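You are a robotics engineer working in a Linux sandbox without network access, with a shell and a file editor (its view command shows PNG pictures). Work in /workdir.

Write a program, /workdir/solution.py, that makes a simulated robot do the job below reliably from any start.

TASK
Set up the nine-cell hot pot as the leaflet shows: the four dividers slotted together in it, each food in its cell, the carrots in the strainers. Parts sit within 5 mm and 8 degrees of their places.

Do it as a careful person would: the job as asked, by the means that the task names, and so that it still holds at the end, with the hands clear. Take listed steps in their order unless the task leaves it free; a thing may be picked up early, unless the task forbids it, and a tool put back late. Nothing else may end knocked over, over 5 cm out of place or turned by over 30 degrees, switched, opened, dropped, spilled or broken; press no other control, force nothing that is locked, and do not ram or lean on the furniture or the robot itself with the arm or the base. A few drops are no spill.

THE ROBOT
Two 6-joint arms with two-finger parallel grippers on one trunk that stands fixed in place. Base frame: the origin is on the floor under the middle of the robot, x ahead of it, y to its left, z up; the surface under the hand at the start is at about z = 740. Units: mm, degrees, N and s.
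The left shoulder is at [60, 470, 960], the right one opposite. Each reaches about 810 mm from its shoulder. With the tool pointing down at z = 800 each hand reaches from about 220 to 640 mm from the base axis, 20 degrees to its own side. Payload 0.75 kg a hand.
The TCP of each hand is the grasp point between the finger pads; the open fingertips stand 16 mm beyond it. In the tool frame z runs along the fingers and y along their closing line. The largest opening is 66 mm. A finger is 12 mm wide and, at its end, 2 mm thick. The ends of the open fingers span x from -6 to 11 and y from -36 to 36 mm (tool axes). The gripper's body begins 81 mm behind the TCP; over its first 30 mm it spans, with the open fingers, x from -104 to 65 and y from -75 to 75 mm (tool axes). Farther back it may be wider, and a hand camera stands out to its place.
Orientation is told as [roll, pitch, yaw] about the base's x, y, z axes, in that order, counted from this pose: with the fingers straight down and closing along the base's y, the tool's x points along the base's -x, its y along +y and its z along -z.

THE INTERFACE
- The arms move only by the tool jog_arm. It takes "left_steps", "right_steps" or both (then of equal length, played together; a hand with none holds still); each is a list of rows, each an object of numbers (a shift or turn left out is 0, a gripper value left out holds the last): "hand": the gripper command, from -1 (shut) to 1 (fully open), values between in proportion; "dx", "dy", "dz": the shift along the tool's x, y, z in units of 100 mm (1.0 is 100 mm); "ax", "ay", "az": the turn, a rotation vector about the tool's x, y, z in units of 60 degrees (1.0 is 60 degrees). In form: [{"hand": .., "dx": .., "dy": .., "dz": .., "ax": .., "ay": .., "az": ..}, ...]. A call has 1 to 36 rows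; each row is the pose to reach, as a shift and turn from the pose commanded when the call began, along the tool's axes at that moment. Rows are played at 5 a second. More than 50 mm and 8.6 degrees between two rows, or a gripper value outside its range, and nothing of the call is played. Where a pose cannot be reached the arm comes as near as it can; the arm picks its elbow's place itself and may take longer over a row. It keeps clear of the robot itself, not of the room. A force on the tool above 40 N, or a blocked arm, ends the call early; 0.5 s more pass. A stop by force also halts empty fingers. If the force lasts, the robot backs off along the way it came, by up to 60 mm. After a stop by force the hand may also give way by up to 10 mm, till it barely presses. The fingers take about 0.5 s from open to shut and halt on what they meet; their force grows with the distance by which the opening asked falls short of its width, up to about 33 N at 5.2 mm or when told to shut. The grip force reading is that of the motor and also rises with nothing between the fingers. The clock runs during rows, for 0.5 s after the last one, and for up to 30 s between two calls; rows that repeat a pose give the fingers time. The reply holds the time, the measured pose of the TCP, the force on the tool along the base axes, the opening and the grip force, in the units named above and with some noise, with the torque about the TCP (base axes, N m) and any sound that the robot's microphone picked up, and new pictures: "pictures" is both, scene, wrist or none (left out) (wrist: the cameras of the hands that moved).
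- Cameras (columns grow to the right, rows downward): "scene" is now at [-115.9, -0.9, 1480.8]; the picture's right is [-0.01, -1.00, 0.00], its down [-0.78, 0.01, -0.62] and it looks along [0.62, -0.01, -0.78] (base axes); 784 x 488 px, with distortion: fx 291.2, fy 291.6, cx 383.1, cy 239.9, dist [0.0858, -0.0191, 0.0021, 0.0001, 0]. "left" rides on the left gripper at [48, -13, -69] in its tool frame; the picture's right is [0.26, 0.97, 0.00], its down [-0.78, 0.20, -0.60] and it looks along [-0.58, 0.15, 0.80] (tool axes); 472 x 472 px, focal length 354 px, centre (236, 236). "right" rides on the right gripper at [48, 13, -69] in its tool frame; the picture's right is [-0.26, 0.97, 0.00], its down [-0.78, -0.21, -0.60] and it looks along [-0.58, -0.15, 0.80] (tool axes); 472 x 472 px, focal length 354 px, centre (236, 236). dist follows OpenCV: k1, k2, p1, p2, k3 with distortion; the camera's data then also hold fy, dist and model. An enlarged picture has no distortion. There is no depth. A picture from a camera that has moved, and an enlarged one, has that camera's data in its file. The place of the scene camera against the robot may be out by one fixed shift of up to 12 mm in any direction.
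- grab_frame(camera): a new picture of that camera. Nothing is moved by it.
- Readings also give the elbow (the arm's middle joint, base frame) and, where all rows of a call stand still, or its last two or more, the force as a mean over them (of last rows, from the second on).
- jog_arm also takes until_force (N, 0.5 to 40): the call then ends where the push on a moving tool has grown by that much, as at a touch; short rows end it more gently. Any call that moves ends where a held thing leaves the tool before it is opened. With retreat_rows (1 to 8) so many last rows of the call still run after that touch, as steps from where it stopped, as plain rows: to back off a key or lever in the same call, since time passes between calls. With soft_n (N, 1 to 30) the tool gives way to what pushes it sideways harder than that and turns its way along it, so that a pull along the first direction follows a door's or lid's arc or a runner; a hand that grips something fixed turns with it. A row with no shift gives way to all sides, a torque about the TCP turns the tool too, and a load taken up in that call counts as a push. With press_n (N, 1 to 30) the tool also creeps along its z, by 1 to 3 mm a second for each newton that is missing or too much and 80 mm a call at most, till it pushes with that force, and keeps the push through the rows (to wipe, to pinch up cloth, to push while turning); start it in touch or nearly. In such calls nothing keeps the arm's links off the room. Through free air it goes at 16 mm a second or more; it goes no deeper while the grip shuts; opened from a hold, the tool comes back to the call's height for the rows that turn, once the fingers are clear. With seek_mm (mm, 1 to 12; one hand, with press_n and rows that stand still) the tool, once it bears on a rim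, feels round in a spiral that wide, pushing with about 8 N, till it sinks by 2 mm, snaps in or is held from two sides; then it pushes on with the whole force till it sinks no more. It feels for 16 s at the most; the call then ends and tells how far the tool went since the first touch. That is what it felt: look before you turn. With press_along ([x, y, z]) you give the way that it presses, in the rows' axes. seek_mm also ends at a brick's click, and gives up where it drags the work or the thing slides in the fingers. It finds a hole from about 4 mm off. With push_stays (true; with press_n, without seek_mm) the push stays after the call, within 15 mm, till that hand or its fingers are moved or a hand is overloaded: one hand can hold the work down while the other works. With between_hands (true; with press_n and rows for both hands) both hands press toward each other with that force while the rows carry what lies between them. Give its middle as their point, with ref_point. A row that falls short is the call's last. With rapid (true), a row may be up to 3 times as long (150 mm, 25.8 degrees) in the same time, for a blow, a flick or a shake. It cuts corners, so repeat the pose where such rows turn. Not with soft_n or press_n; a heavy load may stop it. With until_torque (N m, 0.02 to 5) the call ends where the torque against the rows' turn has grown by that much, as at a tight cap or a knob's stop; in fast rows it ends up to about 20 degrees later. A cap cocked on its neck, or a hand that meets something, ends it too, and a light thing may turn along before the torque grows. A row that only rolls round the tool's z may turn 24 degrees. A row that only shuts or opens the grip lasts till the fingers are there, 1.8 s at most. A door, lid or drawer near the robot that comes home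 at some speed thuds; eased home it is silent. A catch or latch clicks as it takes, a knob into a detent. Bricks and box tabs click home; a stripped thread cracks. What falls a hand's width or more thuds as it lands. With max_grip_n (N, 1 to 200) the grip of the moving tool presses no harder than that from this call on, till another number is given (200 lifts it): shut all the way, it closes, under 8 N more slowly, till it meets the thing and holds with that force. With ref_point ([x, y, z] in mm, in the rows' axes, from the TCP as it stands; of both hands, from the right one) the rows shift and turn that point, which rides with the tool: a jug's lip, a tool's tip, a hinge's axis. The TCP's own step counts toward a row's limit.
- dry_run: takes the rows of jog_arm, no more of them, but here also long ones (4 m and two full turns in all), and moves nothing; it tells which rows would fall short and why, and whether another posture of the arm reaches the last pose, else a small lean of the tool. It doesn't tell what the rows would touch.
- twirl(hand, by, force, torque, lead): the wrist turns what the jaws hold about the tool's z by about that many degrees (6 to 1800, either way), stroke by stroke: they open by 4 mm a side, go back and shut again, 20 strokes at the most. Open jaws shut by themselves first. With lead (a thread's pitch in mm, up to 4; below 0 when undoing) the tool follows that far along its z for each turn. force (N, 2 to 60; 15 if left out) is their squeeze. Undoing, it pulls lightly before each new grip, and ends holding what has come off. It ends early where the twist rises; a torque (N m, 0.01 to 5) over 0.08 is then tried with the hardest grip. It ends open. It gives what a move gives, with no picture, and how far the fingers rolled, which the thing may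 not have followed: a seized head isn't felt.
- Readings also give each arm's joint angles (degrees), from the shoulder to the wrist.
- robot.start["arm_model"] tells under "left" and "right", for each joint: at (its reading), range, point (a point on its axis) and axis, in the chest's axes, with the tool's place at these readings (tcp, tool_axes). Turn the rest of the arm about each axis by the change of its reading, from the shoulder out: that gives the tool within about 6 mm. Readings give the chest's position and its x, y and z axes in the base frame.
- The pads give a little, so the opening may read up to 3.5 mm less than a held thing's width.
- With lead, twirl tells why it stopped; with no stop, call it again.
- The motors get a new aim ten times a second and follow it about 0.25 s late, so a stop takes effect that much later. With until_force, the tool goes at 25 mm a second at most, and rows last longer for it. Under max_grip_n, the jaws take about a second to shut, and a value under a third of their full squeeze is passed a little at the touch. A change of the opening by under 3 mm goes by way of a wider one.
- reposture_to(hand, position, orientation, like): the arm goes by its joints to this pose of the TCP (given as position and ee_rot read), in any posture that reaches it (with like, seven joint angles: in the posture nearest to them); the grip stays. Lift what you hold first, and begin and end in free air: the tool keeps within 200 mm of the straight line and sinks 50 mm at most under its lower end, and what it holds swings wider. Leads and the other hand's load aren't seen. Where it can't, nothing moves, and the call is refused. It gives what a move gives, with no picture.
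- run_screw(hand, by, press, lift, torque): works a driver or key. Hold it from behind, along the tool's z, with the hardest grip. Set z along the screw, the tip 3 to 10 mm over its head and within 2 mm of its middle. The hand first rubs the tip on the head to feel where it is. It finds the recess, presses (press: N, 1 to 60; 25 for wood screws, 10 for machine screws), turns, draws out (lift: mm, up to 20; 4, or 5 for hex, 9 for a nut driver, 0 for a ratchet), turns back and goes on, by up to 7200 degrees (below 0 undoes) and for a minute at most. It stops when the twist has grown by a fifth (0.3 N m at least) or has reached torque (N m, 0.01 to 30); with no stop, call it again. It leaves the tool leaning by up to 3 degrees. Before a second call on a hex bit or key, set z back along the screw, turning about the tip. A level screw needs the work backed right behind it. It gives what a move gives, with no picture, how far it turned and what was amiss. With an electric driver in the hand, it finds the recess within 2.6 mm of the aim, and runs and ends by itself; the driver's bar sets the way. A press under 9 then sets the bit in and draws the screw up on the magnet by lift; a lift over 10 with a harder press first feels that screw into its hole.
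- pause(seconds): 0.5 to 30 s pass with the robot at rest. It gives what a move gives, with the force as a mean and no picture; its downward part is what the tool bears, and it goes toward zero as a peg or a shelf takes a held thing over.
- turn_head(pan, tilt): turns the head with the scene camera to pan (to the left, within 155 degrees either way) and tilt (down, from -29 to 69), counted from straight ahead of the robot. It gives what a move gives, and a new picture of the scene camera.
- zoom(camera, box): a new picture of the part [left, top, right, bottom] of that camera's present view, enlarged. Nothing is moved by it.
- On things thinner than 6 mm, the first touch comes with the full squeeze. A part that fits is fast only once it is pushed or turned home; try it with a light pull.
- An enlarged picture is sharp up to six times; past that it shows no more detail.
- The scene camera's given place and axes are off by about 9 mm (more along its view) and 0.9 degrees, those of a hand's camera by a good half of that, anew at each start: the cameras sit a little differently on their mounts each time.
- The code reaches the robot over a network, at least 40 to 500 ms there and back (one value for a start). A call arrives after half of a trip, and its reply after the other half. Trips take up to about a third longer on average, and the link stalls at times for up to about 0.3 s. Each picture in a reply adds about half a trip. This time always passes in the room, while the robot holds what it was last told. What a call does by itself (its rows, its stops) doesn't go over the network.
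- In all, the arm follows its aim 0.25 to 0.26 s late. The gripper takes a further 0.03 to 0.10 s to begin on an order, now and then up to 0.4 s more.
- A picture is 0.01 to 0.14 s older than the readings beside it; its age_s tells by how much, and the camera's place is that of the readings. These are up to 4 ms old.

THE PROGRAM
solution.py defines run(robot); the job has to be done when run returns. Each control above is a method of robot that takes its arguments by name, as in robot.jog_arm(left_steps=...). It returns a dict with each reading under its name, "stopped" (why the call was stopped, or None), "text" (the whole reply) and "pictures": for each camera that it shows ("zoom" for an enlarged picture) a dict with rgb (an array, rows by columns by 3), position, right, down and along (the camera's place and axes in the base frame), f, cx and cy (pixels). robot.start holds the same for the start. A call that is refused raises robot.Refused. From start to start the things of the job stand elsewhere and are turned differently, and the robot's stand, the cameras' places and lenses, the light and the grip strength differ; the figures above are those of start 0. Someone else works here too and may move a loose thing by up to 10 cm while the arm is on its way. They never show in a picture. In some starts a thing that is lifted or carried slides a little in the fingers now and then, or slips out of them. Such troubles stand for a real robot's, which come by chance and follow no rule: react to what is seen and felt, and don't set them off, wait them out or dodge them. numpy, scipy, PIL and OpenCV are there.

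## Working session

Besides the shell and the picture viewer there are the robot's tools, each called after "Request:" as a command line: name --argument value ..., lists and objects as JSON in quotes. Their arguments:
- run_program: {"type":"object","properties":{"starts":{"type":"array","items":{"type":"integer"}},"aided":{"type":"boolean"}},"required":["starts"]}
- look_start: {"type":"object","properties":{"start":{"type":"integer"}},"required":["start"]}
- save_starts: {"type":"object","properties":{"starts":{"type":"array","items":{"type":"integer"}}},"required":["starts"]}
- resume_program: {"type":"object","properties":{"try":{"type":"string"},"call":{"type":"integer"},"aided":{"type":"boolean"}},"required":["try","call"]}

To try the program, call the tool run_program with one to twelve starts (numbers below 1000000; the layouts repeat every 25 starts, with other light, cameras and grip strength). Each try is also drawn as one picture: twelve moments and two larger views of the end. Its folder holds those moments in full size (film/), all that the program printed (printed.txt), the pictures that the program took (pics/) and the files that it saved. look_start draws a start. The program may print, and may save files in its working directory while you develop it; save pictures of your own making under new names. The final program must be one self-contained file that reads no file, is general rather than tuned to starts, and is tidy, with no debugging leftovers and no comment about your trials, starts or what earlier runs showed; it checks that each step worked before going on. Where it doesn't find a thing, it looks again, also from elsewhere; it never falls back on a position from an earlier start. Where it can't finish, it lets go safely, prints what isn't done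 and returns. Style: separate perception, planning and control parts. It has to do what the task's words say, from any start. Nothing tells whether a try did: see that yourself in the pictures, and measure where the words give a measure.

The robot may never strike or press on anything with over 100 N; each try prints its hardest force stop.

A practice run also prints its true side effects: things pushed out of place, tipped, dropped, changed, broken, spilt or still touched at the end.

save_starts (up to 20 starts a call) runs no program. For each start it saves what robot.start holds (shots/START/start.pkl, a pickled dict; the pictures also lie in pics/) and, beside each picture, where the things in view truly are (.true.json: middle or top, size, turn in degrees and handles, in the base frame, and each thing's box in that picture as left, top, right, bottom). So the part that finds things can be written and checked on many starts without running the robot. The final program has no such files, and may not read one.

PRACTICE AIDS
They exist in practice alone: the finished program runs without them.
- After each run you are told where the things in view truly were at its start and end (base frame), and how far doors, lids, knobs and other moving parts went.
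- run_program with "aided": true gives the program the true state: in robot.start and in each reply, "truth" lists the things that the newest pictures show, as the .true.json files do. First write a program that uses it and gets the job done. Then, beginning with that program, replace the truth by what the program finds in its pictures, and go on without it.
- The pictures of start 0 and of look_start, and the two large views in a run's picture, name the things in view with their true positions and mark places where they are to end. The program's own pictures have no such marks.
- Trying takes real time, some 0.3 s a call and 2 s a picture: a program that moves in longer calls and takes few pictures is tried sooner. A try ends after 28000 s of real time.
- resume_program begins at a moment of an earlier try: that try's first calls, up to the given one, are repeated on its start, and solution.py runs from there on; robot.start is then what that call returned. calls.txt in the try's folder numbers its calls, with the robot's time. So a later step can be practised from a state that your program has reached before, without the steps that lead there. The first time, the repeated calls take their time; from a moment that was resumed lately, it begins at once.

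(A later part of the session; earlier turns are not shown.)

```bash
cd /workdir && cat src/e_fit.py src/f_find.py
```

```text
# ======================================================================================
# Perception: fitting shapes to pictures
# ======================================================================================


def hidden(points, eye, boxes):
    """Which points lie behind one of the (pose, half sizes) boxes, seen from the eye."""
    rays = points.reshape(-1, 3) - eye
    length, rays = np.linalg.norm(rays, axis=1), unit(rays)
    result = np.zeros(len(rays), bool)
    for place, half in boxes:
        to_box = place[:3, 3] - eye
        near = np.flatnonzero(to_box @ to_box - (rays @ to_box) ** 2 < half @ half)
        middle, local = to_box @ place[:3, :3], rays[near] @ place[:3, :3] + 1e-9
        a, b = (middle - half) / local, (middle + half) / local
        enter = np.maximum(np.minimum(a, b).max(axis=1), 0.0)
        result[near] |= np.minimum(np.maximum(a, b).min(axis=1), length[near]) > enter + 0.5
    return result.reshape(points.shape[:-1])


class View:
    """A picture, the pose of its camera (right, down, along) and the pixels that the robot hides."""

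    CHANNELS = np.array([[0.33, 0.34, 0.33], [1.0, -1.0, 0.0], [0.0, 1.0, -1.0]], np.float32)

    def __init__(self, picture):
        self.rgb = np.ascontiguousarray(picture["rgb"], np.uint8)
        self.channels = cv2.GaussianBlur(self.rgb.astype(np.float32) @ self.CHANNELS.T, (0, 0), 0.6)
        axes = np.stack([picture["right"], picture["down"], picture["along"]], axis=1)
        self.told = pose(picture["position"], Rotation.from_matrix(axes).as_matrix())
        self.pose, self.reading = self.told, None
        self.focal, self.centre = picture["f"], np.array([picture["cx"], picture["cy"]]) - 0.5
        self.size = np.array(self.rgb.shape[1::-1])
        self.blocked = np.zeros(self.rgb.shape[:2], np.uint8)

    @property
    def eye(self):
        return self.pose[:3, 3]

    def depth(self, points):
        return (points - self.eye) @ self.pose[:3, 2]

    def project(self, points):
        local = (points - self.eye) @ self.pose[:3, :3]
        return self.centre + self.focal * local[..., :2] / np.maximum(local[..., 2:], 3.0)

    def on_level(self, pixels, z):
        """Where the rays through the pixels meet the height z."""
        flat = (np.asarray(pixels, float) - self.centre) / self.focal
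        rays = flat @ self.pose[:3, :2].T + self.pose[:3, 2]
        return self.eye + rays * (z - self.eye[2]) / np.minimum(rays[..., 2:], -1e-3)

    def outline(self, points):
        return cv2.convexHull(np.clip(np.round(self.project(points)), -9000, 9000).astype(np.int32))

    def block(self, points, margin):
        hull = self.outline(points)
        cv2.fillConvexPoly(self.blocked, hull, 1)
        cv2.polylines(self.blocked, [hull], True, 1, max(1, int(2 * margin)))

    def shows(self, pixels):
        inside = np.all((pixels > 2) & (pixels < self.size - 3), axis=-1)
        index = np.clip(np.round(pixels), 0, self.size - 1).astype(int)
        return inside & (self.blocked[index[..., 1], index[..., 0]] == 0)

    def sample(self, pixels, image=None):
        """The channels (or another image of this view) at pixels of any array shape."""
        image = self.channels if image is None else image
        grid = np.asarray(pixels, np.float32).reshape(len(pixels), -1, 2)
        values = cv2.remap(image, grid, None, cv2.INTER_LINEAR, borderMode=cv2.BORDER_REPLICATE)
        return values.reshape(pixels.shape[:-1] + image.shape[2:])


class Probe:
    """The picture's edges found across each visible piece of a shape at a guessed pose."""

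    CANDIDATES = 10
    HALF_CONTRAST = 2.5
    STEP = 0.5

    def __init__(self, view, shape, place, spread, boxes):
        self.view = view
        ends, weight = shape.seen_from(carry(inverse(place), view.eye))
        world = carry(place, ends)
        along = np.linspace(0.1, 0.9, 7)[:, None]
        points = world[:, :1] + along * (world[:, 1:] - world[:, :1])
        pixels = view.project(points)
        length = np.linalg.norm(pixels[:, -1] - pixels[:, 0], axis=1)
        keep = view.shows(pixels).all(axis=1) & (view.depth(points).min(axis=1) > 20) & (length > 1.5)
        keep[keep] = ~hidden(points[keep, ::3], view.eye, list(boxes) + shape.boxes_at(place)).any(axis=1)
        self.ends, pixels = ends[keep], pixels[keep]
        self.weight = weight[keep] * np.clip(length[keep] / 8, 0.3, 1)
        self.middle = view.project(world[keep].mean(axis=1))
        tangent = unit(pixels[:, -1] - pixels[:, 0])
        self.normal = np.stack([-tangent[:, 1], tangent[:, 0]], axis=1)
        self.blur = np.hypot(0.7, 0.3 * view.focal / view.depth(points[keep, 3]))
        self.slope = (self.offsets(np.array([nudged(place, 1e-3 * column) for column in spread.T])) / 1e-3).T
        self.reach = np.minimum(3 * np.linalg.norm(self.slope, axis=1) + 3 * self.blur + 1, 130)
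        if len(self.ends):
            self.search(pixels)

    def search(self, pixels):
        count = max(int(self.reach.max() / self.STEP) + 3, self.CANDIDATES)
        steps = np.arange(-count, count + 1) * self.STEP
        across = pixels[:, None] + steps[None, :, None, None] * self.normal[:, None, None]
        profile = self.view.sample(across).mean(axis=2)
        rise = np.linalg.norm(np.gradient(profile, self.STEP, axis=1), axis=2)
        before, after = np.roll(rise, 1, axis=1), np.roll(rise, -1, axis=1)
        valid = (rise > before) & (rise >= after) & self.view.shows(across[:, :, 3])
        valid &= np.abs(steps) <= self.reach[:, None]
        crest = np.maximum(rise - 0.7 * ndimage.grey_opening(rise, size=(1, 13)) - 0.4, 0)
        strength = valid * crest / (crest + self.HALF_CONTRAST)
        nearness = 1 - 0.3 * (steps / self.reach[:, None]) ** 2
        best = np.argsort(-strength * nearness, axis=1)[:, :self.CANDIDATES]
        exact = steps + self.STEP * 0.5 * (before - after) / np.minimum(before - 2 * rise + after, -1e-6)
        self.found = np.take_along_axis(np.where(valid, exact, 0), best, axis=1).astype(np.float32)
        self.strength = np.take_along_axis(strength, best, axis=1).astype(np.float32)

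    def offsets(self, places):
        """How far across its search line each piece lies, for each of many poses."""
        world = self.ends.reshape(-1, 3) @ places[:, :3, :3].transpose(0, 2, 1) + places[:, None, :3, 3]
        pixels = self.view.project(world).reshape(len(places), -1, 2, 2)
        start, run = pixels[:, :, 0] - self.middle, pixels[:, :, 1] - pixels[:, :, 0]
        crossing = self.normal[:, 0] * run[..., 1] - self.normal[:, 1] * run[..., 0]
        return (start[..., 0] * run[..., 1] - start[..., 1] * run[..., 0]) / np.minimum(crossing, -0.3)

    def match(self, places, slack):
        """For each pose and piece: the way to the best edge, its support and the tolerance used."""
        tolerance = np.hypot(self.blur, slack * self.reach).astype(np.float32)
        misses = self.found - self.offsets(places).astype(np.float32)[..., None]
        support = self.strength / (1 + 0.25 * (misses / tolerance[:, None]) ** 2) ** 2
        best = support.argmax(axis=2)[..., None]
        return (np.take_along_axis(misses, best, axis=2)[..., 0],
                np.take_along_axis(support, best, axis=2)[..., 0] * self.weight, tolerance)


class Fit:
    """A fitted pose; information is about twists along its own axes, from the pictures alone.

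    Quality is the share of the edges that were found, weakest that share for the motion they tell least about.
    """

    def __init__(self, place, state, support=0.0, amount=0.0, information=np.zeros((6, 6)), weakest=0.0):
        self.pose, self.support, self.amount = place, support, amount
        self.information, self.state, self.weakest = information, state, weakest
        self.quality = support / max(amount, 1e-6)
        self.score = support - 0.25 * amount - 0.2 * state @ state

    def good(self, quality=0.42, support=6.0, weakest=0.0):
        return self.quality > quality and self.support > support and self.weakest > weakest


def spread_of(shift, degrees):
    """Standard deviations of a twist as the columns of a matrix; a zero holds that direction."""
    sizes = np.r_[np.broadcast_to(shift, 3), np.broadcast_to(degrees, 3) * DEG]
    return np.diag(sizes)[:, sizes > 0]


def spread_about(pivot, place, spread):
    """A spread along the axes of the pose pivot, told along the axes of place."""
    seen = inverse(place) @ pivot
    rotation = seen[:3, :3]
    return np.block([[rotation, np.cross(np.eye(3), seen[:3, 3]) @ rotation], [0 * rotation, rotation]]) @ spread


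class Fitter:
    """Finds the pose near a guess at which a shape's edges lie on edges of the views."""

    def __init__(self, views, shape, guess, spread, boxes=()):
        self.views, self.shape, self.guess, self.spread, self.boxes = views, shape, guess, spread, boxes
        self.random = np.random.default_rng(0)

    def poses(self, states):
        return self.guess @ steps_of(states @ self.spread.T)

    def descend(self, state, scale, count, slacks):
        """Lets many starts around a state slide onto the nearest edges; best first."""
        place = self.poses(state[None])[0]
        probes = [Probe(view, self.shape, place, self.spread * scale, self.boxes) for view in self.views]
        probes = [probe for probe in probes if len(probe.ends)]
        if not probes:
            return [Fit(place, state)]
        slope = np.concatenate([probe.slope for probe in probes]) / scale
        states = state + scale * self.random.normal(size=(count, len(state))) * np.linspace(0, 1.4, count)[:, None] ** 0.5
        prior = np.eye(len(state))
        for slack in slacks:
            places = self.poses(states)
            matches = [probe.match(places, slack) for probe in probes]
            miss, support, tolerance = (np.concatenate(part, axis=-1) for part in zip(*matches))
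            weighted = (support / tolerance**2)[:, None] * slope.T
            stiffness = weighted @ slope
            pull = weighted @ miss[..., None] - states[..., None]
            states = states + np.linalg.solve(stiffness + prior, pull)[..., 0]
        weight = np.concatenate([probe.weight for probe in probes])
        ideal = slope.T * weight / tolerance**2 @ slope + prior
        unmix, total, places = np.linalg.pinv(self.spread), support.sum(axis=1), self.poses(states)
        fits = []
        for k in np.argsort(0.2 * np.sum(states**2, axis=1) - total):
            if all(np.abs(slope @ (states[k] - fit.state)).max() > 2.5 for fit in fits):
                weakest = np.linalg.eigvals(np.linalg.solve(ideal, stiffness[k] + prior)).real.min()
                fits.append(Fit(places[k], states[k], total[k], weight.sum(), unmix.T @ stiffness[k] @ unmix, weakest))
            if len(fits) == 4:
                break
        return fits

    def polish(self, state):
        return self.descend(state, 0.01, 1, (0.2, 0, 0, 0))[0]

    def best(self, effort=1):
        state = np.zeros(self.spread.shape[1])
        slacks = (0.15, 0.15, 0.1, 0.07, 0.05, 0.03, 0.02, 0.01)
        fits = self.descend(state, 1.0, 40 * effort, slacks)
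        for scale, kept in ((0.6, 4), (0.35, 3), (0.12, 2))[0 if effort > 1 else 1:]:
            found = [fit for start in fits[:kept] for fit in self.descend(start.state, scale, 12 * effort, slacks)[:2]]
            fits = sorted((self.polish(fit.state) for fit in found), key=lambda fit: -fit.score)
        return self.polish(fits[0].state)


def fit_shape(views, shape, guess, spread, boxes=(), effort=1):
    return Fitter(views, shape, guess, spread, boxes).best(effort)


# ======================================================================================
# Perception: first guesses from colour and outline
# ======================================================================================

WORK_AREA = np.array([[160.0, -420.0], [820.0, 500.0]])


def starred(grey, pixels_per_mm):
    """The dark pixels around thin bright lines: in the shade a mushroom shows only by its star."""
    thin, wide = (cv2.getStructuringElement(cv2.MORPH_ELLIPSE, (int(mm * pixels_per_mm) | 1,) * 2) for mm in (5, 23))
    ground = cv2.morphologyEx(grey, cv2.MORPH_OPEN, thin)
    return (cv2.dilate(np.uint8(grey > 1.5 * ground), wide) > 0) & (ground < 90)


def colour_mask(view, kind):
    """The pixels that have the colour of a food or of a strainer's grip, judged against the green table."""
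    rgb = cv2.GaussianBlur(view.rgb.astype(np.float32), (0, 0), 1.0) + 1
    red, green, blue = np.moveaxis(rgb, 2, 0)
    table = (red < 0.72 * green) & (blue < 1.04 * green) & (blue > 0.78 * green)
    if table.mean() > 0.05:
        red, green, blue = np.moveaxis(rgb * (80, 145, 134) / np.median(rgb[table], axis=0), 2, 0)
    red, blue = red / green, blue / green
    mask = {"strainer": (blue > 1.6) & (red < 0.6) & (blue * green > 115),
            "carrot": (red > 1.2) & (blue < 0.96),
            "soup": (red > 1.15) & (blue > 0.96) & (red + blue > 2.45),
            "corn": (red > 0.8) & (red < 1.2) & (blue < 0.8),
            "tofu": (red > 0.7) & (red < 1.1) & (blue > 0.82) & (blue < 1.08) & (green > 125),
            "mushroom": (red > 0.76) & (red < 1.3) & (blue > 0.9) & (blue < 1.4) & (green < 115)}[kind]
    if kind == "mushroom":
        mask |= starred(green, view.focal / (view.eye[2] - TABLE))
    return (mask & (view.blocked == 0)).astype(np.float32)


def edges_across(slopes, angle):
    """How clearly each pixel lies on an edge whose normal has this angle, from 0 to 1."""
    across, along = (np.linalg.norm(slopes @ axis, axis=2) for axis in turn(Z * angle)[:2, :2].T.astype(np.float32))
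    edge = np.maximum(across - 2 * along, 0)
    return edge / (edge + 4)


class TopView:
    """The work area as if seen from straight above, true for whatever lies at one height."""

    STEP = 2.0

    def __init__(self, view, level):
        xs, ys = (np.arange(low, high, self.STEP) for low, high in WORK_AREA.T)
        self.points = np.stack(np.meshgrid(xs, ys, [level], indexing="ij"), axis=-1)[:, :, 0]
        self.view, self.pixels = view, view.project(self.points)
        self.shown = view.shows(self.pixels)

    def peaks(self, score, apart, count):
        tops = np.argwhere((score == ndimage.maximum_filter(score, int(apart / self.STEP) * 2 + 1)) & (score > 0))
        return [tuple(top) for top in tops[np.argsort(-score[tuple(tops.T)])[:count]]]

    def blobs(self, mask, radius, count):
        """Middles of the patches of a mask that have about this radius, clearest first."""
        flat = self.view.sample(self.pixels, mask) * self.shown
        inner, outer = (cv2.GaussianBlur(flat, (0, 0), share * radius / self.STEP) for share in (0.65, 1.4))
        return [self.points[top] for top in self.peaks(inner - outer - 0.07, radius, count)]

    def outlines(self, lines, yaws, count):
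        """(x, y, yaw) at which lines along a part's x and y lie best on edges, clearest first."""
        slopes = np.stack(np.gradient(self.view.sample(self.pixels), axis=(0, 1)), axis=-1)
        reach = int(np.linalg.norm(lines, axis=-1).max() / self.STEP) + 2
        best, best_yaw = np.zeros(self.shown.shape), np.zeros(self.shown.shape)
        for yaw in yaws:
            axes, score = turn(Z * yaw)[:2, :2], 0
            for k in (0, 1):
                stencil = np.zeros((2 * reach + 1,) * 2, np.float32)
                for line in lines[lines[:, 0, k] == lines[:, 1, k]]:
                    cv2.line(stencil, *np.round(line @ axes.T / self.STEP + reach).astype(int)[:, ::-1].tolist(), 1)
                edge = cv2.blur(cv2.dilate(edges_across(slopes, yaw + k * np.pi / 2) * self.shown, np.ones((3, 3))), (3, 3))
                score = score + cv2.filter2D(edge, -1, stencil, borderType=cv2.BORDER_CONSTANT)
            best_yaw[score > best] = yaw
            best = np.maximum(best, score)
        return [(*self.points[top][:2], best_yaw[top]) for top in self.peaks(best, 14, count)]


def sides_of(x, y):
    corners = rectangle(x, y, 0)[:, :2]
    return np.stack([corners[:-1], corners[1:]], axis=1)


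def coloured_share(view, kind, place, boxes):
    """How much of what should show of a part's coloured body has its colour."""
    body = carry(place, SHAPES[kind].bodies[-1])
    points = body * 0.85 + body.mean(axis=0) * 0.15
    pixels = view.project(points[~hidden(points, view.eye, boxes)])
    pixels = pixels[view.shows(pixels)]
    return view.sample(pixels, colour_mask(view, kind)).mean() if len(pixels) else 0.0


# ======================================================================================
# Perception: first guesses for a part that has fallen and may lie any way up
# ======================================================================================


class Clues:
    """What one view tells of a lost part: edges that no known thing explains, and the part's colour."""

    WAYS = 8

    def __init__(self, view, kind, things, spot):
        self.view = view
        self.scale = view.focal / np.linalg.norm(spot - view.eye)
        known = shape_of(things, np.eye(4))
        ends = known.seen_from(view.eye)[0]
        ends = ends[~hidden(ends.mean(axis=1), view.eye, known.boxes) & (view.depth(ends).min(axis=1) > 20)]
        fresh = cv2.polylines(1 - view.blocked, list(view.project(ends).round().astype(np.int32)), False, 0, 3)
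        slopes = np.stack(np.gradient(view.channels, axis=(1, 0)), axis=-1)
        self.edges = [edges_across(slopes, (k / self.WAYS + 0.5) * np.pi) * fresh for k in range(self.WAYS)]
        self.colour = np.zeros(fresh.shape) if kind in DIVIDERS else colour_mask(view, kind)
        for thing in things:
            if thing.kind == kind and thing.shape.bodies:
                cv2.fillConvexPoly(self.colour, view.outline(carry(thing.pose, thing.shape.bodies[-1])), 0)
        self.maps = None

    def widen(self, tolerance):
        """Lets the clues count within so many mm; edges count less where there are many."""
        size = (int(2 * tolerance * self.scale) | 1,) * 2
        wide = [cv2.blur(cv2.dilate(edge, np.ones(size)), size) for edge in self.edges]
        self.maps = np.array([edge - cv2.blur(edge, (5 * size[0],) * 2) / 2 for edge in wide] + [cv2.blur(self.colour, size)])
        self.maps[:, (0, -1)] = self.maps[:, :, (0, -1)] = 0

    def rate(self, places, ends, body):
        """How well each of many poses puts these edge pieces on edges, and these points on the colour."""
        seen = (inverse(self.view.pose) @ places)[:, :3].astype(np.float32)
        local = seen[:, :, :3] @ np.r_[ends[:, 0], ends[:, 1], body].T.astype(np.float32) + seen[:, :, 3:]
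        flat = local[:, :2] * (self.view.focal / np.maximum(local[:, 2:], 20))
        start, end, inner = np.split(flat, (len(ends), 2 * len(ends)), axis=2)
        way = np.round(np.arctan2(*(end - start).swapaxes(0, 1)[::-1]) * (self.WAYS / np.pi)).astype(int) % self.WAYS

        def mean(layer, points):
            columns, rows = (np.clip(points[:, k] + self.view.centre[k] + 0.5, 0, self.view.size[k] - 1).astype(int) for k in (0, 1))
            return self.maps[layer, rows, columns].mean(axis=1)

        return mean(way, (start + end) / 2) + 0.5 * mean(self.WAYS, inner)


def tumbled(kind, spot, reach, count, random):
    """Random poses in which a part may have come to rest near a spot: on the table or on other things."""
    def mostly(usual, other):
        return np.where(random.random(count) < 0.6, random.choice(usual, count), other)

    yaw, tilt, spin = random.uniform(-180, 180, (3, count))
    spin = mostly([0], spin / 9) if kind in DIVIDERS else spin
    rotations = Rotation.from_euler("ZYX" if kind in DIVIDERS else "ZXZ", degrees=True, angles=np.c_[
        (yaw, spin, mostly([-90, 90], tilt)) if kind in DIVIDERS else (yaw, mostly([0, 90, 90, 170], tilt), spin)]).as_matrix()
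    places = np.tile(np.eye(4), (count, 1, 1))
    places[:, :3, :3] = rotations
    places[:, :2, 3] = spot[:2] + random.uniform(-reach, reach, (count, 2))
    places[:, 2, 3] = TABLE + mostly([0, 0, 3, POT_RIM * (kind in DIVIDERS)], random.uniform(0, POT_RIM, count))
    places[:, 2, 3] -= (rotations[:, 2] @ part_points(kind)[::7].T).min(axis=1)
    return places


def fallen_guesses(kind, clues, spot, count):
    """The likeliest poses of a fallen part: many random ones are rated, and the best are shaken to better ones."""
    shape, random = SHAPES[kind], np.random.default_rng(0)
    body = shape.bodies[-1] if shape.bodies else part_points(kind)
    middle, weight = body.mean(axis=0), shape.weight * np.linalg.norm(np.ptp(shape.ends, axis=1), axis=1) ** 0.5
    levers = np.linalg.norm(np.cross(np.eye(3)[:, None], part_points(kind) - middle), axis=2).max(axis=1)

    def rated(places, pieces):
        ends = random.choice(shape.ends, pieces, p=weight / weight.sum())
        inner = middle + 0.85 * (random.choice(body, pieces // 2) - middle)
        return sum(clue.rate(places, ends, inner) for clue in clues)

    places = tumbled(kind, spot, 190, 150000, random)[:, None]
    for tolerance, kept, pieces in ((6, 2000, 20), (5, 1000, 30), (4, 500, 40), (3, 300, 50), (2.5, 200, 60), (2, 150, 80), (1.5, 100, 100)):
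        for clue in clues:
            clue.widen(tolerance)
        scores = rated(places.reshape(-1, 4, 4), pieces).reshape(places.shape[:2])
        order = np.argsort(-scores.max(axis=1))[:kept]
        best = places[order, scores.argmax(axis=1)[order]]
        twists = tolerance * random.normal(size=(kept, 30, 6)) * np.linspace(0, 1.5, 30)[:, None] / np.r_[1, 1, 1, levers / 1.5]
        places = best[:, None] @ pose(middle) @ steps_of(twists.reshape(-1, 6)).reshape(kept, -1, 4, 4) @ pose(-middle)
    guesses = []
    for place in best:
        if all(np.abs(carry(place - other, body)).max() > 12 for other in guesses):
            guesses.append(place)
    return guesses[:count]
```

```bash
cd /workdir && cat src/g_calibration.py src/h_world.py src/i_sight.py
```

```text
# ======================================================================================
# Perception: where the cameras and the hands truly are
# ======================================================================================

SCENE_CAMERA_SPREAD = spread_of((7, 7, 13), 0.65)


def find_mount(view, reading, opening):
    """The pose of a hand's camera in the tool's frame, from how it sees its fingers."""
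    view.pose = inverse(reading) @ view.told
    spread = spread_about(view.pose, np.eye(4), spread_of((3.5, 3.5, 8), 0.3))
    fit = fit_shape([view], fingers_shape(opening), np.eye(4), spread, effort=6)
    return inverse(fit.pose) @ view.pose, fit


def levelling(camera, seen):
    """The likeliest error of the camera's pose, given that the thing seen stands flat on the table."""
    def flaws(state):
        place = nudged(camera, SCENE_CAMERA_SPREAD @ state) @ inverse(camera) @ seen
        return np.array([place[2, 3] - TABLE, place[0, 2], place[1, 2]])

    state = np.zeros(6)
    for _ in range(3):
        slope = np.array([flaws(state + 1e-3 * step) - flaws(state) for step in np.eye(6)]).T / 1e-3
        state = state - np.linalg.pinv(slope) @ flaws(state)
    return nudged(np.eye(4), SCENE_CAMERA_SPREAD @ state)


class Calibration:
    """Maps an arm's readings to its true pose: joint offsets, and small twists at base and tool."""

    SPREAD = np.repeat([2.2 * DEG, 9, 3, 0.6 * DEG, 0.4, 0.3 * DEG], [6, 2, 1, 3, 3, 3])
    LOCAL = spread_of(0.7, 0.25) ** 2
    PIVOT = np.array([400.0, 0.0, 800.0])

    def __init__(self, chain):
        self.chain = chain
        self.values, self.sightings = np.zeros(18), []
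        self.leftover, self.leftover_at = np.zeros(6), np.eye(4)
        self.prior = np.diag(self.SPREAD**-2) + self.near_readings()
        self.covariance = np.linalg.inv(self.prior)

    def near_readings(self):
        """What is known of the joint offsets beforehand: together they shift the fingertips by millimetres only."""
        side = np.sign(self.chain.shoulder[1])
        usual = [tool_pose((x, side * y, 850), 0) for x, y in ((300, 0), (300, 300), (450, 100), (550, 300))]
        shifts = np.concatenate([self.slope(place)[:3] for place in usual]) * (np.arange(18) < 6) / 7
        return shifts.T @ shifts

    def ends(self):
        base = pose(self.PIVOT + self.values[6:9], turn(self.values[9:12])) @ pose(-self.PIVOT)
        return base, nudged(np.eye(4), self.values[12:])

    def modelled(self, reading):
        base, tool = self.ends()
        return base @ self.chain.tool(self.chain.joints(reading) + self.values[:6]) @ tool

    def local(self, place):
        """What the model missed at the newest sighting; it fades with the distance from there."""
        distance, angle = gap(place, self.leftover_at)
        return self.leftover * np.exp(-(distance / 130) ** 2 - (angle / (35 * DEG)) ** 2)

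    def true_pose(self, reading):
        place = self.modelled(reading)
        return nudged(place, self.local(place))

    def reading_for(self, place):
        base, tool = self.ends()
        bare = inverse(base) @ nudged(place, -self.local(place)) @ inverse(tool)
        return self.chain.tool(self.chain.joints(bare) - self.values[:6])

    def slope(self, reading):
        tool, points, axes = self.chain.frames(self.chain.joints(reading) + self.values[:6])
        shifts = np.r_[np.cross(axes, tool[:3, 3] - points), np.eye(3), np.cross(np.eye(3), tool[:3, 3] - self.PIVOT)]
        turns = np.r_[axes, np.zeros((3, 3)), np.eye(3)]
        return np.r_[np.c_[shifts @ tool[:3, :3], turns @ tool[:3, :3]], np.eye(6)].T

    def spread(self, reading):
        slope = self.slope(reading)
        return np.linalg.cholesky(slope @ self.covariance @ slope.T + 2 * self.LOCAL)

    def solve(self):
        for rounds in range(4):
            stiffness, pull = self.prior.copy(), -self.prior @ self.values
            for reading, seen, noise in self.sightings:
                miss, slope = twist_between(self.modelled(reading), seen), self.slope(reading)
                weight = np.linalg.inv(noise + self.LOCAL)
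                weight /= 1 + (rounds > 0) * miss @ weight @ miss / 20
                stiffness += slope.T @ weight @ slope
                pull += slope.T @ weight @ miss
            self.covariance = np.linalg.inv(stiffness)
            self.values += self.covariance @ pull

    def learn(self, reading, seen, information):
        noise = np.linalg.inv(information + np.linalg.inv(spread_of(30, 20) ** 2))
        self.sightings.append((reading, seen, noise))
        self.solve()
        self.leftover_at = self.modelled(reading)
        self.leftover = self.LOCAL @ np.linalg.solve(self.LOCAL + noise, twist_between(self.leftover_at, seen))


# ======================================================================================
# Perception: what is known of the table
# ======================================================================================


class Thing:
    """A part with its pose (None while it is lost), and the arm that holds it."""

    def __init__(self, kind):
        self.kind, self.pose, self.holder, self.last_seen = kind, None, None, None

    @property
    def shape(self):
        return SHAPES[self.kind]

    @property
    def position(self):
        return self.pose[:3, 3]

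    def lose(self):
        self.last_seen, self.pose = self.position, None

    def covers(self, point, half):
        return self.pose is not None and np.all(np.abs(carry(inverse(self.pose), point)[:2]) < half)

    def corners(self, place=None):
        """Corners of the box around it, at its own pose or at another."""
        points = np.concatenate([self.shape.ends.reshape(-1, 3)] + self.shape.bodies)
        box = list(itertools.product(*zip(points.min(axis=0), points.max(axis=0))))
        return carry(self.pose if place is None else place, box)


class World:
    def __init__(self, kinds):
        self.pot, self.tray, self.rack = Thing("pot"), Thing("tray"), Thing("rack")
        self.parts = [Thing(kind) for kind in kinds]

    def standing(self, without=()):
        """The things that have been found and are in no hand."""
        return [thing for thing in [self.pot, self.tray, self.rack] + self.parts
                if thing.pose is not None and thing.holder is None and thing not in without]

    def lost(self):
        return [part for part in self.parts if part.pose is None]

    def with_contents(self, thing):
        """The thing, and what stands in it."""
        half = {"pot": POT_WALL, "tray": TRAY_HALF, "rack": RACK_HALF}.get(thing.kind, 0)
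        return [thing] + [part for part in self.standing() if part in self.parts and thing.covers(part.position, half)]

    def is_taken(self, place, kind):
        """Whether a part stands there already that leaves no room for one of this kind."""
        rivals = FOOD_SIZES if kind in FOOD_SIZES else DIVIDERS if kind in DIVIDERS else (kind,)
        return any(np.linalg.norm(part.position[:2] - place[:2, 3]) < 20 for part in self.standing() if part.kind in rivals)

    def move(self, thing, place):
        step = place @ inverse(thing.pose)
        for moved in self.with_contents(thing):
            moved.pose = step @ moved.pose

    def boxes(self, without=()):
        return [box for thing in self.standing(without) for box in thing.shape.boxes_at(thing.pose)]

    def floor(self, point, kind):
        """The height on which a part of this kind stands at that point."""
        for thing in self.standing():
            if thing.kind == "strainer" and kind in FOOD_SIZES and thing.covers(point, 15):
                return thing.position[2] + CUP_FLOOR
        for thing, half, height in ((self.pot, POT_WALL, POT_FLOOR), (self.tray, TRAY_HALF, TRAY_FLOOR),
                                    (self.rack, RACK_HALF, RACK_FLOOR)):
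            if thing.covers(point, half):
                return TABLE + height
        return TABLE


def shape_of(things, frame):
    """The things as one shape in the given frame."""
    return Shape.joined([(thing.shape, inverse(frame) @ thing.pose) for thing in things])


def rack_slots(rack):
    return [rack @ pose((0, (1.5 - k) * RACK_PITCH, RACK_FLOOR + DIVIDER_HEIGHT / 2)) for k in range(4)]


# ======================================================================================
# Perception: looking
# ======================================================================================


class Sight:
    """Takes pictures and keeps the world and the arms' calibration up to date. It moves no arm."""

    def __init__(self, link, arms, world):
        self.link, self.arms, self.world = link, arms, world
        self.scene_camera = link.readings["pictures"]["scene"]
        self.scene_error = None
        self.recent = []
        self.pans = itertools.cycle((0, 8, -8))

    def aim_head(self):
        """Turns the head to the table, a little differently each time."""
        self.scene_camera = self.link.call("turn_head", pan=next(self.pans), tilt=50)["pictures"]["scene"]

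    def hide_arms(self, view, own=None):
        for arm in self.arms:
            tool = arm.pose
            if arm is own:
                for side in (-1, 1):
                    tip, knuckle, root = (finger_corners(side, arm.opening, back) for back in (0, 55, 80))
                    base = np.r_[knuckle + 12 * Z, root]
                    view.block(carry(tool, np.r_[tip, knuckle]), 4)
                    view.block(carry(tool, np.r_[base, base + 40 * side * Y]), 4)
                continue
            cube = np.array(list(itertools.product((-38, 38), repeat=3)))
            joints = arm.chain.frames(arm.chain.joints(tool))[1][1:4]
            links = [np.r_[a + cube, b + cube] for a, b in zip(joints, joints[1:])]
            for piece in list(carry(tool, hand_pieces(arm.opening)).reshape(-1, 8, 3)) + links:
                if view.depth(piece).min() > 10:
                    view.block(piece, 3 * view.focal / view.depth(piece).mean())

    def scene_view(self, points):
        """An enlarged picture of the scene camera that shows the points."""
        camera = self.scene_camera
        local = (points - camera["position"]) @ np.array([camera["right"], camera["down"], camera["along"]]).T
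        lens = np.array([[camera["f"], 0, camera["cx"]], [0, camera.get("fy", camera["f"]), camera["cy"]], [0, 0, 1]])
        distortion = np.array(camera.get("dist", np.zeros(5)), float)
        pixels = cv2.projectPoints(local, np.zeros(3), np.zeros(3), lens, distortion)[0][:, 0]
        size = np.array(camera["rgb"].shape[1::-1])
        half = size * np.clip(((np.ptp(pixels, axis=0) + 24) / size).max(), 1 / 6, 1) / 2
        middle = np.clip((pixels.min(axis=0) + pixels.max(axis=0)) / 2, half, size - half)
        box = np.round(np.r_[middle - half, middle + half]).astype(int).tolist()
        view = View(self.link.call("zoom", camera="scene", box=box)["pictures"]["zoom"])
        if self.scene_error is not None:
            view.pose = view.told @ self.scene_error
        self.hide_arms(view)
        return view

    def view_of(self, points):
        """Like scene_view, but a close picture taken since the last move serves again."""
        self.recent = [(time, view) for time, view in self.recent if time == self.link.moves]
        for _, view in self.recent:
            pixels = view.project(points)
            if np.all((pixels > 4) & (pixels < view.size - 4)):
                return view
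        self.recent.append((self.link.moves, self.scene_view(points)))
        return self.recent[-1][1]

    def picture(self, arm):
        return View(self.link.call("grab_frame", camera=arm.side)["pictures"][arm.side])

    def find_camera(self, arm):
        """Measures where a hand's camera sits; tells whether the fingers showed clearly."""
        arm.mount, fit = find_mount(self.picture(arm), arm.reading, arm.opening)
        note("mount", arm.side, fit)
        return fit.good(0.7, 20)

    def hand_view(self, arm):
        view = self.picture(arm)
        view.pose, view.reading = arm.pose @ arm.mount, arm.reading
        self.hide_arms(view, own=arm)
        return view

    def register(self, arm, view, without=()):
        """Lets an arm's calibration learn from its hand's picture; tells whether things were where they should be."""
        tool, spread = arm.calibration.true_pose(view.reading), arm.calibration.spread(view.reading)
        view.pose = tool @ arm.mount
        effort = 4 if np.linalg.norm(spread[3:]) > 1.5 * DEG else 1
        fit = fit_shape([view], shape_of(self.world.standing(without), tool), tool, spread, effort=effort)
        note("bearings", arm.side, fit, twist_between(fit.pose, tool))
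        trusted = bool((fit.good(0.48, 8, 0.28) or fit.good(0.4, 45, 0.28)) and np.linalg.norm(fit.state) < 6)
        if trusted:
            arm.calibration.learn(view.reading, tool @ inverse(fit.pose) @ tool, fit.information)
            view.pose = arm.calibration.true_pose(view.reading) @ arm.mount
        return trusted

    def calibrate(self, arm, views):
        """Starts an arm's calibration. A first fit may slip along repeating edges, so the views lead in turn until all agree."""
        for first in range(len(views)):
            if all(self.register(arm, view) for view in views[first:] + views[:first]):
                return True
            arm.calibration = Calibration(arm.chain)
        return False

    def bearings(self, arm, without=()):
        """A hand's picture, and whether the things around were where they should be and told its pose."""
        view = self.hand_view(arm)
        unhidden = view.blocked.copy()
        for thing in self.world.parts:
            if thing.holder:
                for body in thing.shape.bodies or [thing.corners(np.eye(4))]:
                    view.block(carry(thing.holder.held_pose, body), 10)
        trusted = self.register(arm, view, without)
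        view.blocked = unhidden
        return view, trusted

    def fit_thing(self, thing, views, guess, spread, effort=1):
        return fit_shape(views, thing.shape, guess, spread, self.world.boxes([thing]), effort)

    def fit_standing(self, thing, view, guess, reach, degrees, effort=1):
        """Fits a part that may have slid and turned on its floor; None if it isn't there."""
        lean = 1.2 * (thing.kind in DIVIDERS)
        degrees *= {"corn": 0, "carrot": 0, "mushroom": 2}.get(thing.kind, 0.25 if lean else 1)
        foot = flat_pose(*guess[:2, 3], thing.corners(guess)[:, 2].min(), yaw_of(guess))
        spread = spread_about(foot, guess, spread_of((reach, reach, lean), (lean / 3, lean / 3, degrees)))
        fit = self.fit_thing(thing, [view], guess, spread, effort)
        share = coloured_share(view, thing.kind, fit.pose, self.world.boxes([thing])) if thing.shape.bodies else 1
        note("standing", thing.kind, fit, share, twist_between(guess, fit.pose))
        return fit if fit.good(0.42, 4) and share > 0.25 or fit.good(0.6, 12) else None

    def confirm(self, thing, view, reach=2.0):
        """Updates a part that is still about where it was; tells whether it is."""
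        fit = self.fit_standing(thing, view, thing.pose, reach, 1.5 * reach)
        if fit:
            thing.pose = fit.pose
        return fit is not None

    def confirm_held(self, arm, views):
        """Updates how a part sits in the fingers; tells whether it is there."""
        thing, guess = arm.held, arm.held_pose
        spreads = [(arm.pose, spread_of((3, 1.2, 3), (0.8, 3, 0.8))),
                   (arm.pose, spread_of((6, 1.2, 7), (1, 4 if thing.kind in DIVIDERS else 12, 1)))]
        if thing.kind == "strainer":
            spreads.append((guess @ pose(STRAINER_GRIP), spread_of(2, (1.5, 1.5, 20))))
        fits = [self.fit_thing(thing, views, guess, spread_about(pivot, guess, spread), 3) for pivot, spread in spreads]
        fit = max(fits, key=lambda other: other.score + (other is fits[0]))
        note("held", thing.kind, fit, twist_between(np.eye(4), inverse(arm.pose) @ fit.pose @ inverse(arm.grip)))
        if fit.good(0.4, 4):
            arm.grip = inverse(arm.pose) @ fit.pose
        return fit.good(0.4, 4)

    def confirm_vessel(self, vessel, least=0.0):
        """The same for the pot, tray or rack, together with what is in it. A shift under least is ignored."""
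        group = self.world.with_contents(vessel)
        view = self.view_of(np.concatenate([thing.corners() for thing in group]))
        shown = [vessel] if vessel is self.world.pot else group
        fit = fit_shape([view], shape_of(shown, vessel.pose), vessel.pose,
                        spread_of((3, 3, 0), (0, 0, 1)), self.world.boxes(shown), effort=2)
        note("vessel", vessel.kind, fit, twist_between(vessel.pose, fit.pose))
        there = fit.good(0.45, 12, 0.28)
        if there and np.abs(vessel.corners(fit.pose) - vessel.corners()).max() > least:
            self.world.move(vessel, fit.pose)
        return there

    def wide_view(self):
        return self.scene_view(np.array(list(itertools.product((230, WORK_AREA[1, 0]), WORK_AREA[:, 1], (740, 800)))))

    def search_vessel(self, wide, shape, lines, level, yaws, without):
        spread = spread_of((7, 5, 0), (0, 0, 1.5))
        fits = []
        for x, y, yaw in TopView(wide, TABLE + level).outlines(lines, yaws, 5):
            guess = flat_pose(x, y, TABLE, yaw)
            unlevelled = spread_about(wide.pose, guess, SCENE_CAMERA_SPREAD)
            fits.append(fit_shape([wide], shape, guess, unlevelled if self.scene_error is None else spread,
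                                  self.world.boxes(without), effort=2))
        note("search", *fits)
        return max(fits, key=lambda fit: fit.score)

    def search_pot(self, wide):
        pot = self.world.pot
        group = self.world.with_contents(pot)
        fit = self.search_vessel(wide, pot.shape, sides_of(117, 117), POT_RIM, np.arange(-45, 45, 2) * DEG, group)
        if not fit.good(0.45, 25):
            return False
        if pot.pose is None:
            view = self.scene_view(pot.corners(fit.pose))
            seen = self.fit_thing(pot, [view], fit.pose, spread_of(4, 1), effort=3).pose
            self.scene_error = levelling(view.told, seen)
            wide.pose = wide.told @ self.scene_error
            pot.pose = view.told @ self.scene_error @ inverse(view.told) @ seen
        else:
            self.world.move(pot, fit.pose)
        return self.confirm_vessel(pot)

    def search_tray(self, wide):
        tray = self.world.tray
        fit = self.search_vessel(wide, tray.shape, sides_of(TRAY_HALF, TRAY_HALF), TRAY_RIM,
                                 np.arange(-45, 45, 2) * DEG, self.world.with_contents(tray))
        if fit.good(0.45, 15):
            if tray.pose is not None:
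                self.world.move(tray, fit.pose)
            tray.pose = fit.pose
        return fit.good(0.45, 15) and self.confirm_vessel(tray)

    def search_rack(self, wide):
        rack = self.world.rack
        group = self.world.with_contents(rack)
        slots = rack_slots(np.eye(4)) if rack.pose is None else [inverse(rack.pose) @ part.pose for part in group[1:]]
        if not slots:
            return False
        shape = Shape.joined([(rack.shape, np.eye(4))] + [(SHAPES["upper divider"], slot) for slot in slots])
        lines = np.array([[(end * DIVIDER_LENGTH / 2, slot[1, 3]) for end in (-1, 1)] for slot in slots])
        fit = self.search_vessel(wide, shape, lines, RACK_FLOOR + DIVIDER_HEIGHT, np.arange(-60, 60, 2) * DEG, group)
        if fit.good(0.4, 20):
            if rack.pose is not None:
                self.world.move(rack, fit.pose)
            rack.pose = fit.pose
        return fit.good(0.4, 20)

    def search_places(self, thing, places, view_of):
        for place in places:
            if not self.world.is_taken(place, thing.kind):
                fit = self.fit_standing(thing, view_of(thing.corners(place)), place, 2, 2, 2)
                if fit and (thing.kind in DIVIDERS or fit.good(0.55)):
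                    return fit.pose
        return None

    def sort_dividers(self, views):
        """Settles which of the dividers in the rack have their slots up."""
        dividers = [part for part in self.world.with_contents(self.world.rack) if part.kind in DIVIDERS]

        def slots_down(part):
            lower, upper = (fit_shape(views, SHAPES[kind], part.pose, spread_of(1, 0.4), self.world.boxes([part]), 2)
                            for kind in DIVIDERS)
            note("kind", part.pose, lower, upper, upper.score - lower.score)
            return upper.score - lower.score

        for part, place in zip(dividers, [part.pose for part in sorted(dividers, key=slots_down)]):
            part.pose = place

    def search_coloured(self, thing, wide, view_of):
        strainer = thing.kind == "strainer"
        middle = STRAINER_GRIP if strainer else Z * FOOD_SIZES[thing.kind][1] * 0.6
        top = TopView(wide, TABLE + TRAY_FLOOR + middle[2])
        tray_yaw = 0 if self.world.tray.pose is None else yaw_of(self.world.tray.pose)
        yaws = np.arange(0, 360, 20) if strainer else (0,) if thing.kind in ROUND_FOODS else (0, 30, -30)
        for spot in top.blobs(colour_mask(wide, thing.kind), 12 if strainer else 22, 6):
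            guesses = [flat_pose(*spot, tray_yaw + yaw * DEG) @ pose(-middle) for yaw in yaws]
            guesses = [at_height(guess, self.world.floor(guess[:3, 3], thing.kind)) for guess in guesses]
            if any(part.kind in FOOD_SIZES and not strainer and np.linalg.norm(part.position[:2] - spot[:2]) < 25
                   or part.kind == thing.kind and np.linalg.norm(carry(part.pose, middle) - spot) < 20
                   for part in self.world.standing()):
                continue
            view = view_of(np.concatenate([thing.corners(guess) for guess in guesses]))
            fits = [fit for guess in guesses if (fit := self.fit_standing(thing, view, guess, 4, 8, 2))]
            if fits := [fit for fit in fits if fit.good(0.55)]:
                return max(fits, key=lambda fit: fit.score).pose
        return None

    def search_lost(self, seats, wide, view_of):
        """Looks for the lost parts all over a wide view, and at the places that are made for them."""
        world = self.world
        for part in world.lost():
            places = [seat.place(world) for seat in seats if seat.kind == part.kind]
            if part.kind not in DIVIDERS:
                part.pose = self.search_coloured(part, wide, view_of)
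            elif world.rack.pose is not None:
                places = rack_slots(world.rack.pose) + places
            if part.pose is None:
                part.pose = self.search_places(part, places, view_of)

    def search_fallen(self, thing, spot, views):
        """The best fit of a part in any posture near a spot."""
        clues = [Clues(view, thing.kind, self.world.standing(), spot) for view in views]
        middle = pose(thing.corners(np.eye(4)).mean(axis=0))
        spread = spread_about(middle, np.eye(4), spread_of((6, 3, 3), (6, 1.5, 1.5)) if thing.kind in DIVIDERS else spread_of(3, 8))
        fits = [self.fit_thing(thing, views, guess, spread) for guess in fallen_guesses(thing.kind, clues, spot, 12)]
        if thing.kind in FOOD_SIZES:
            centre = max(fits, key=lambda fit: fit.score).pose @ middle
            for rotation in Rotation.create_group("O").as_matrix():
                guess = centre @ pose(rotation=rotation @ turn((0.4, 0.2, 0))) @ inverse(middle)
                fits.append(self.fit_thing(thing, views, guess, 1.7 * spread))
        note("fallen", thing.kind, *fits)
        return max(fits, key=lambda fit: fit.score)

    def survey(self, seats):
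        """Finds everything that is in no hand: where it was or else anywhere. Returns the vessels that do not show."""
        world = self.world
        wide = functools.cache(self.wide_view)
        missing = []
        for vessel, search in ((world.pot, self.search_pot), (world.tray, self.search_tray), (world.rack, self.search_rack)):
            if not (vessel.pose is not None and self.confirm_vessel(vessel)) and not search(wide()):
                missing.append(vessel)
        if world.pot in missing:
            return missing
        free = [part for part in world.standing() if part in world.parts]
        for part in [part for part in free if not self.confirm(part, self.view_of(part.corners()))]:
            part.lose()
        if world.lost():
            self.search_lost(seats, wide(), self.view_of)
        return missing
```

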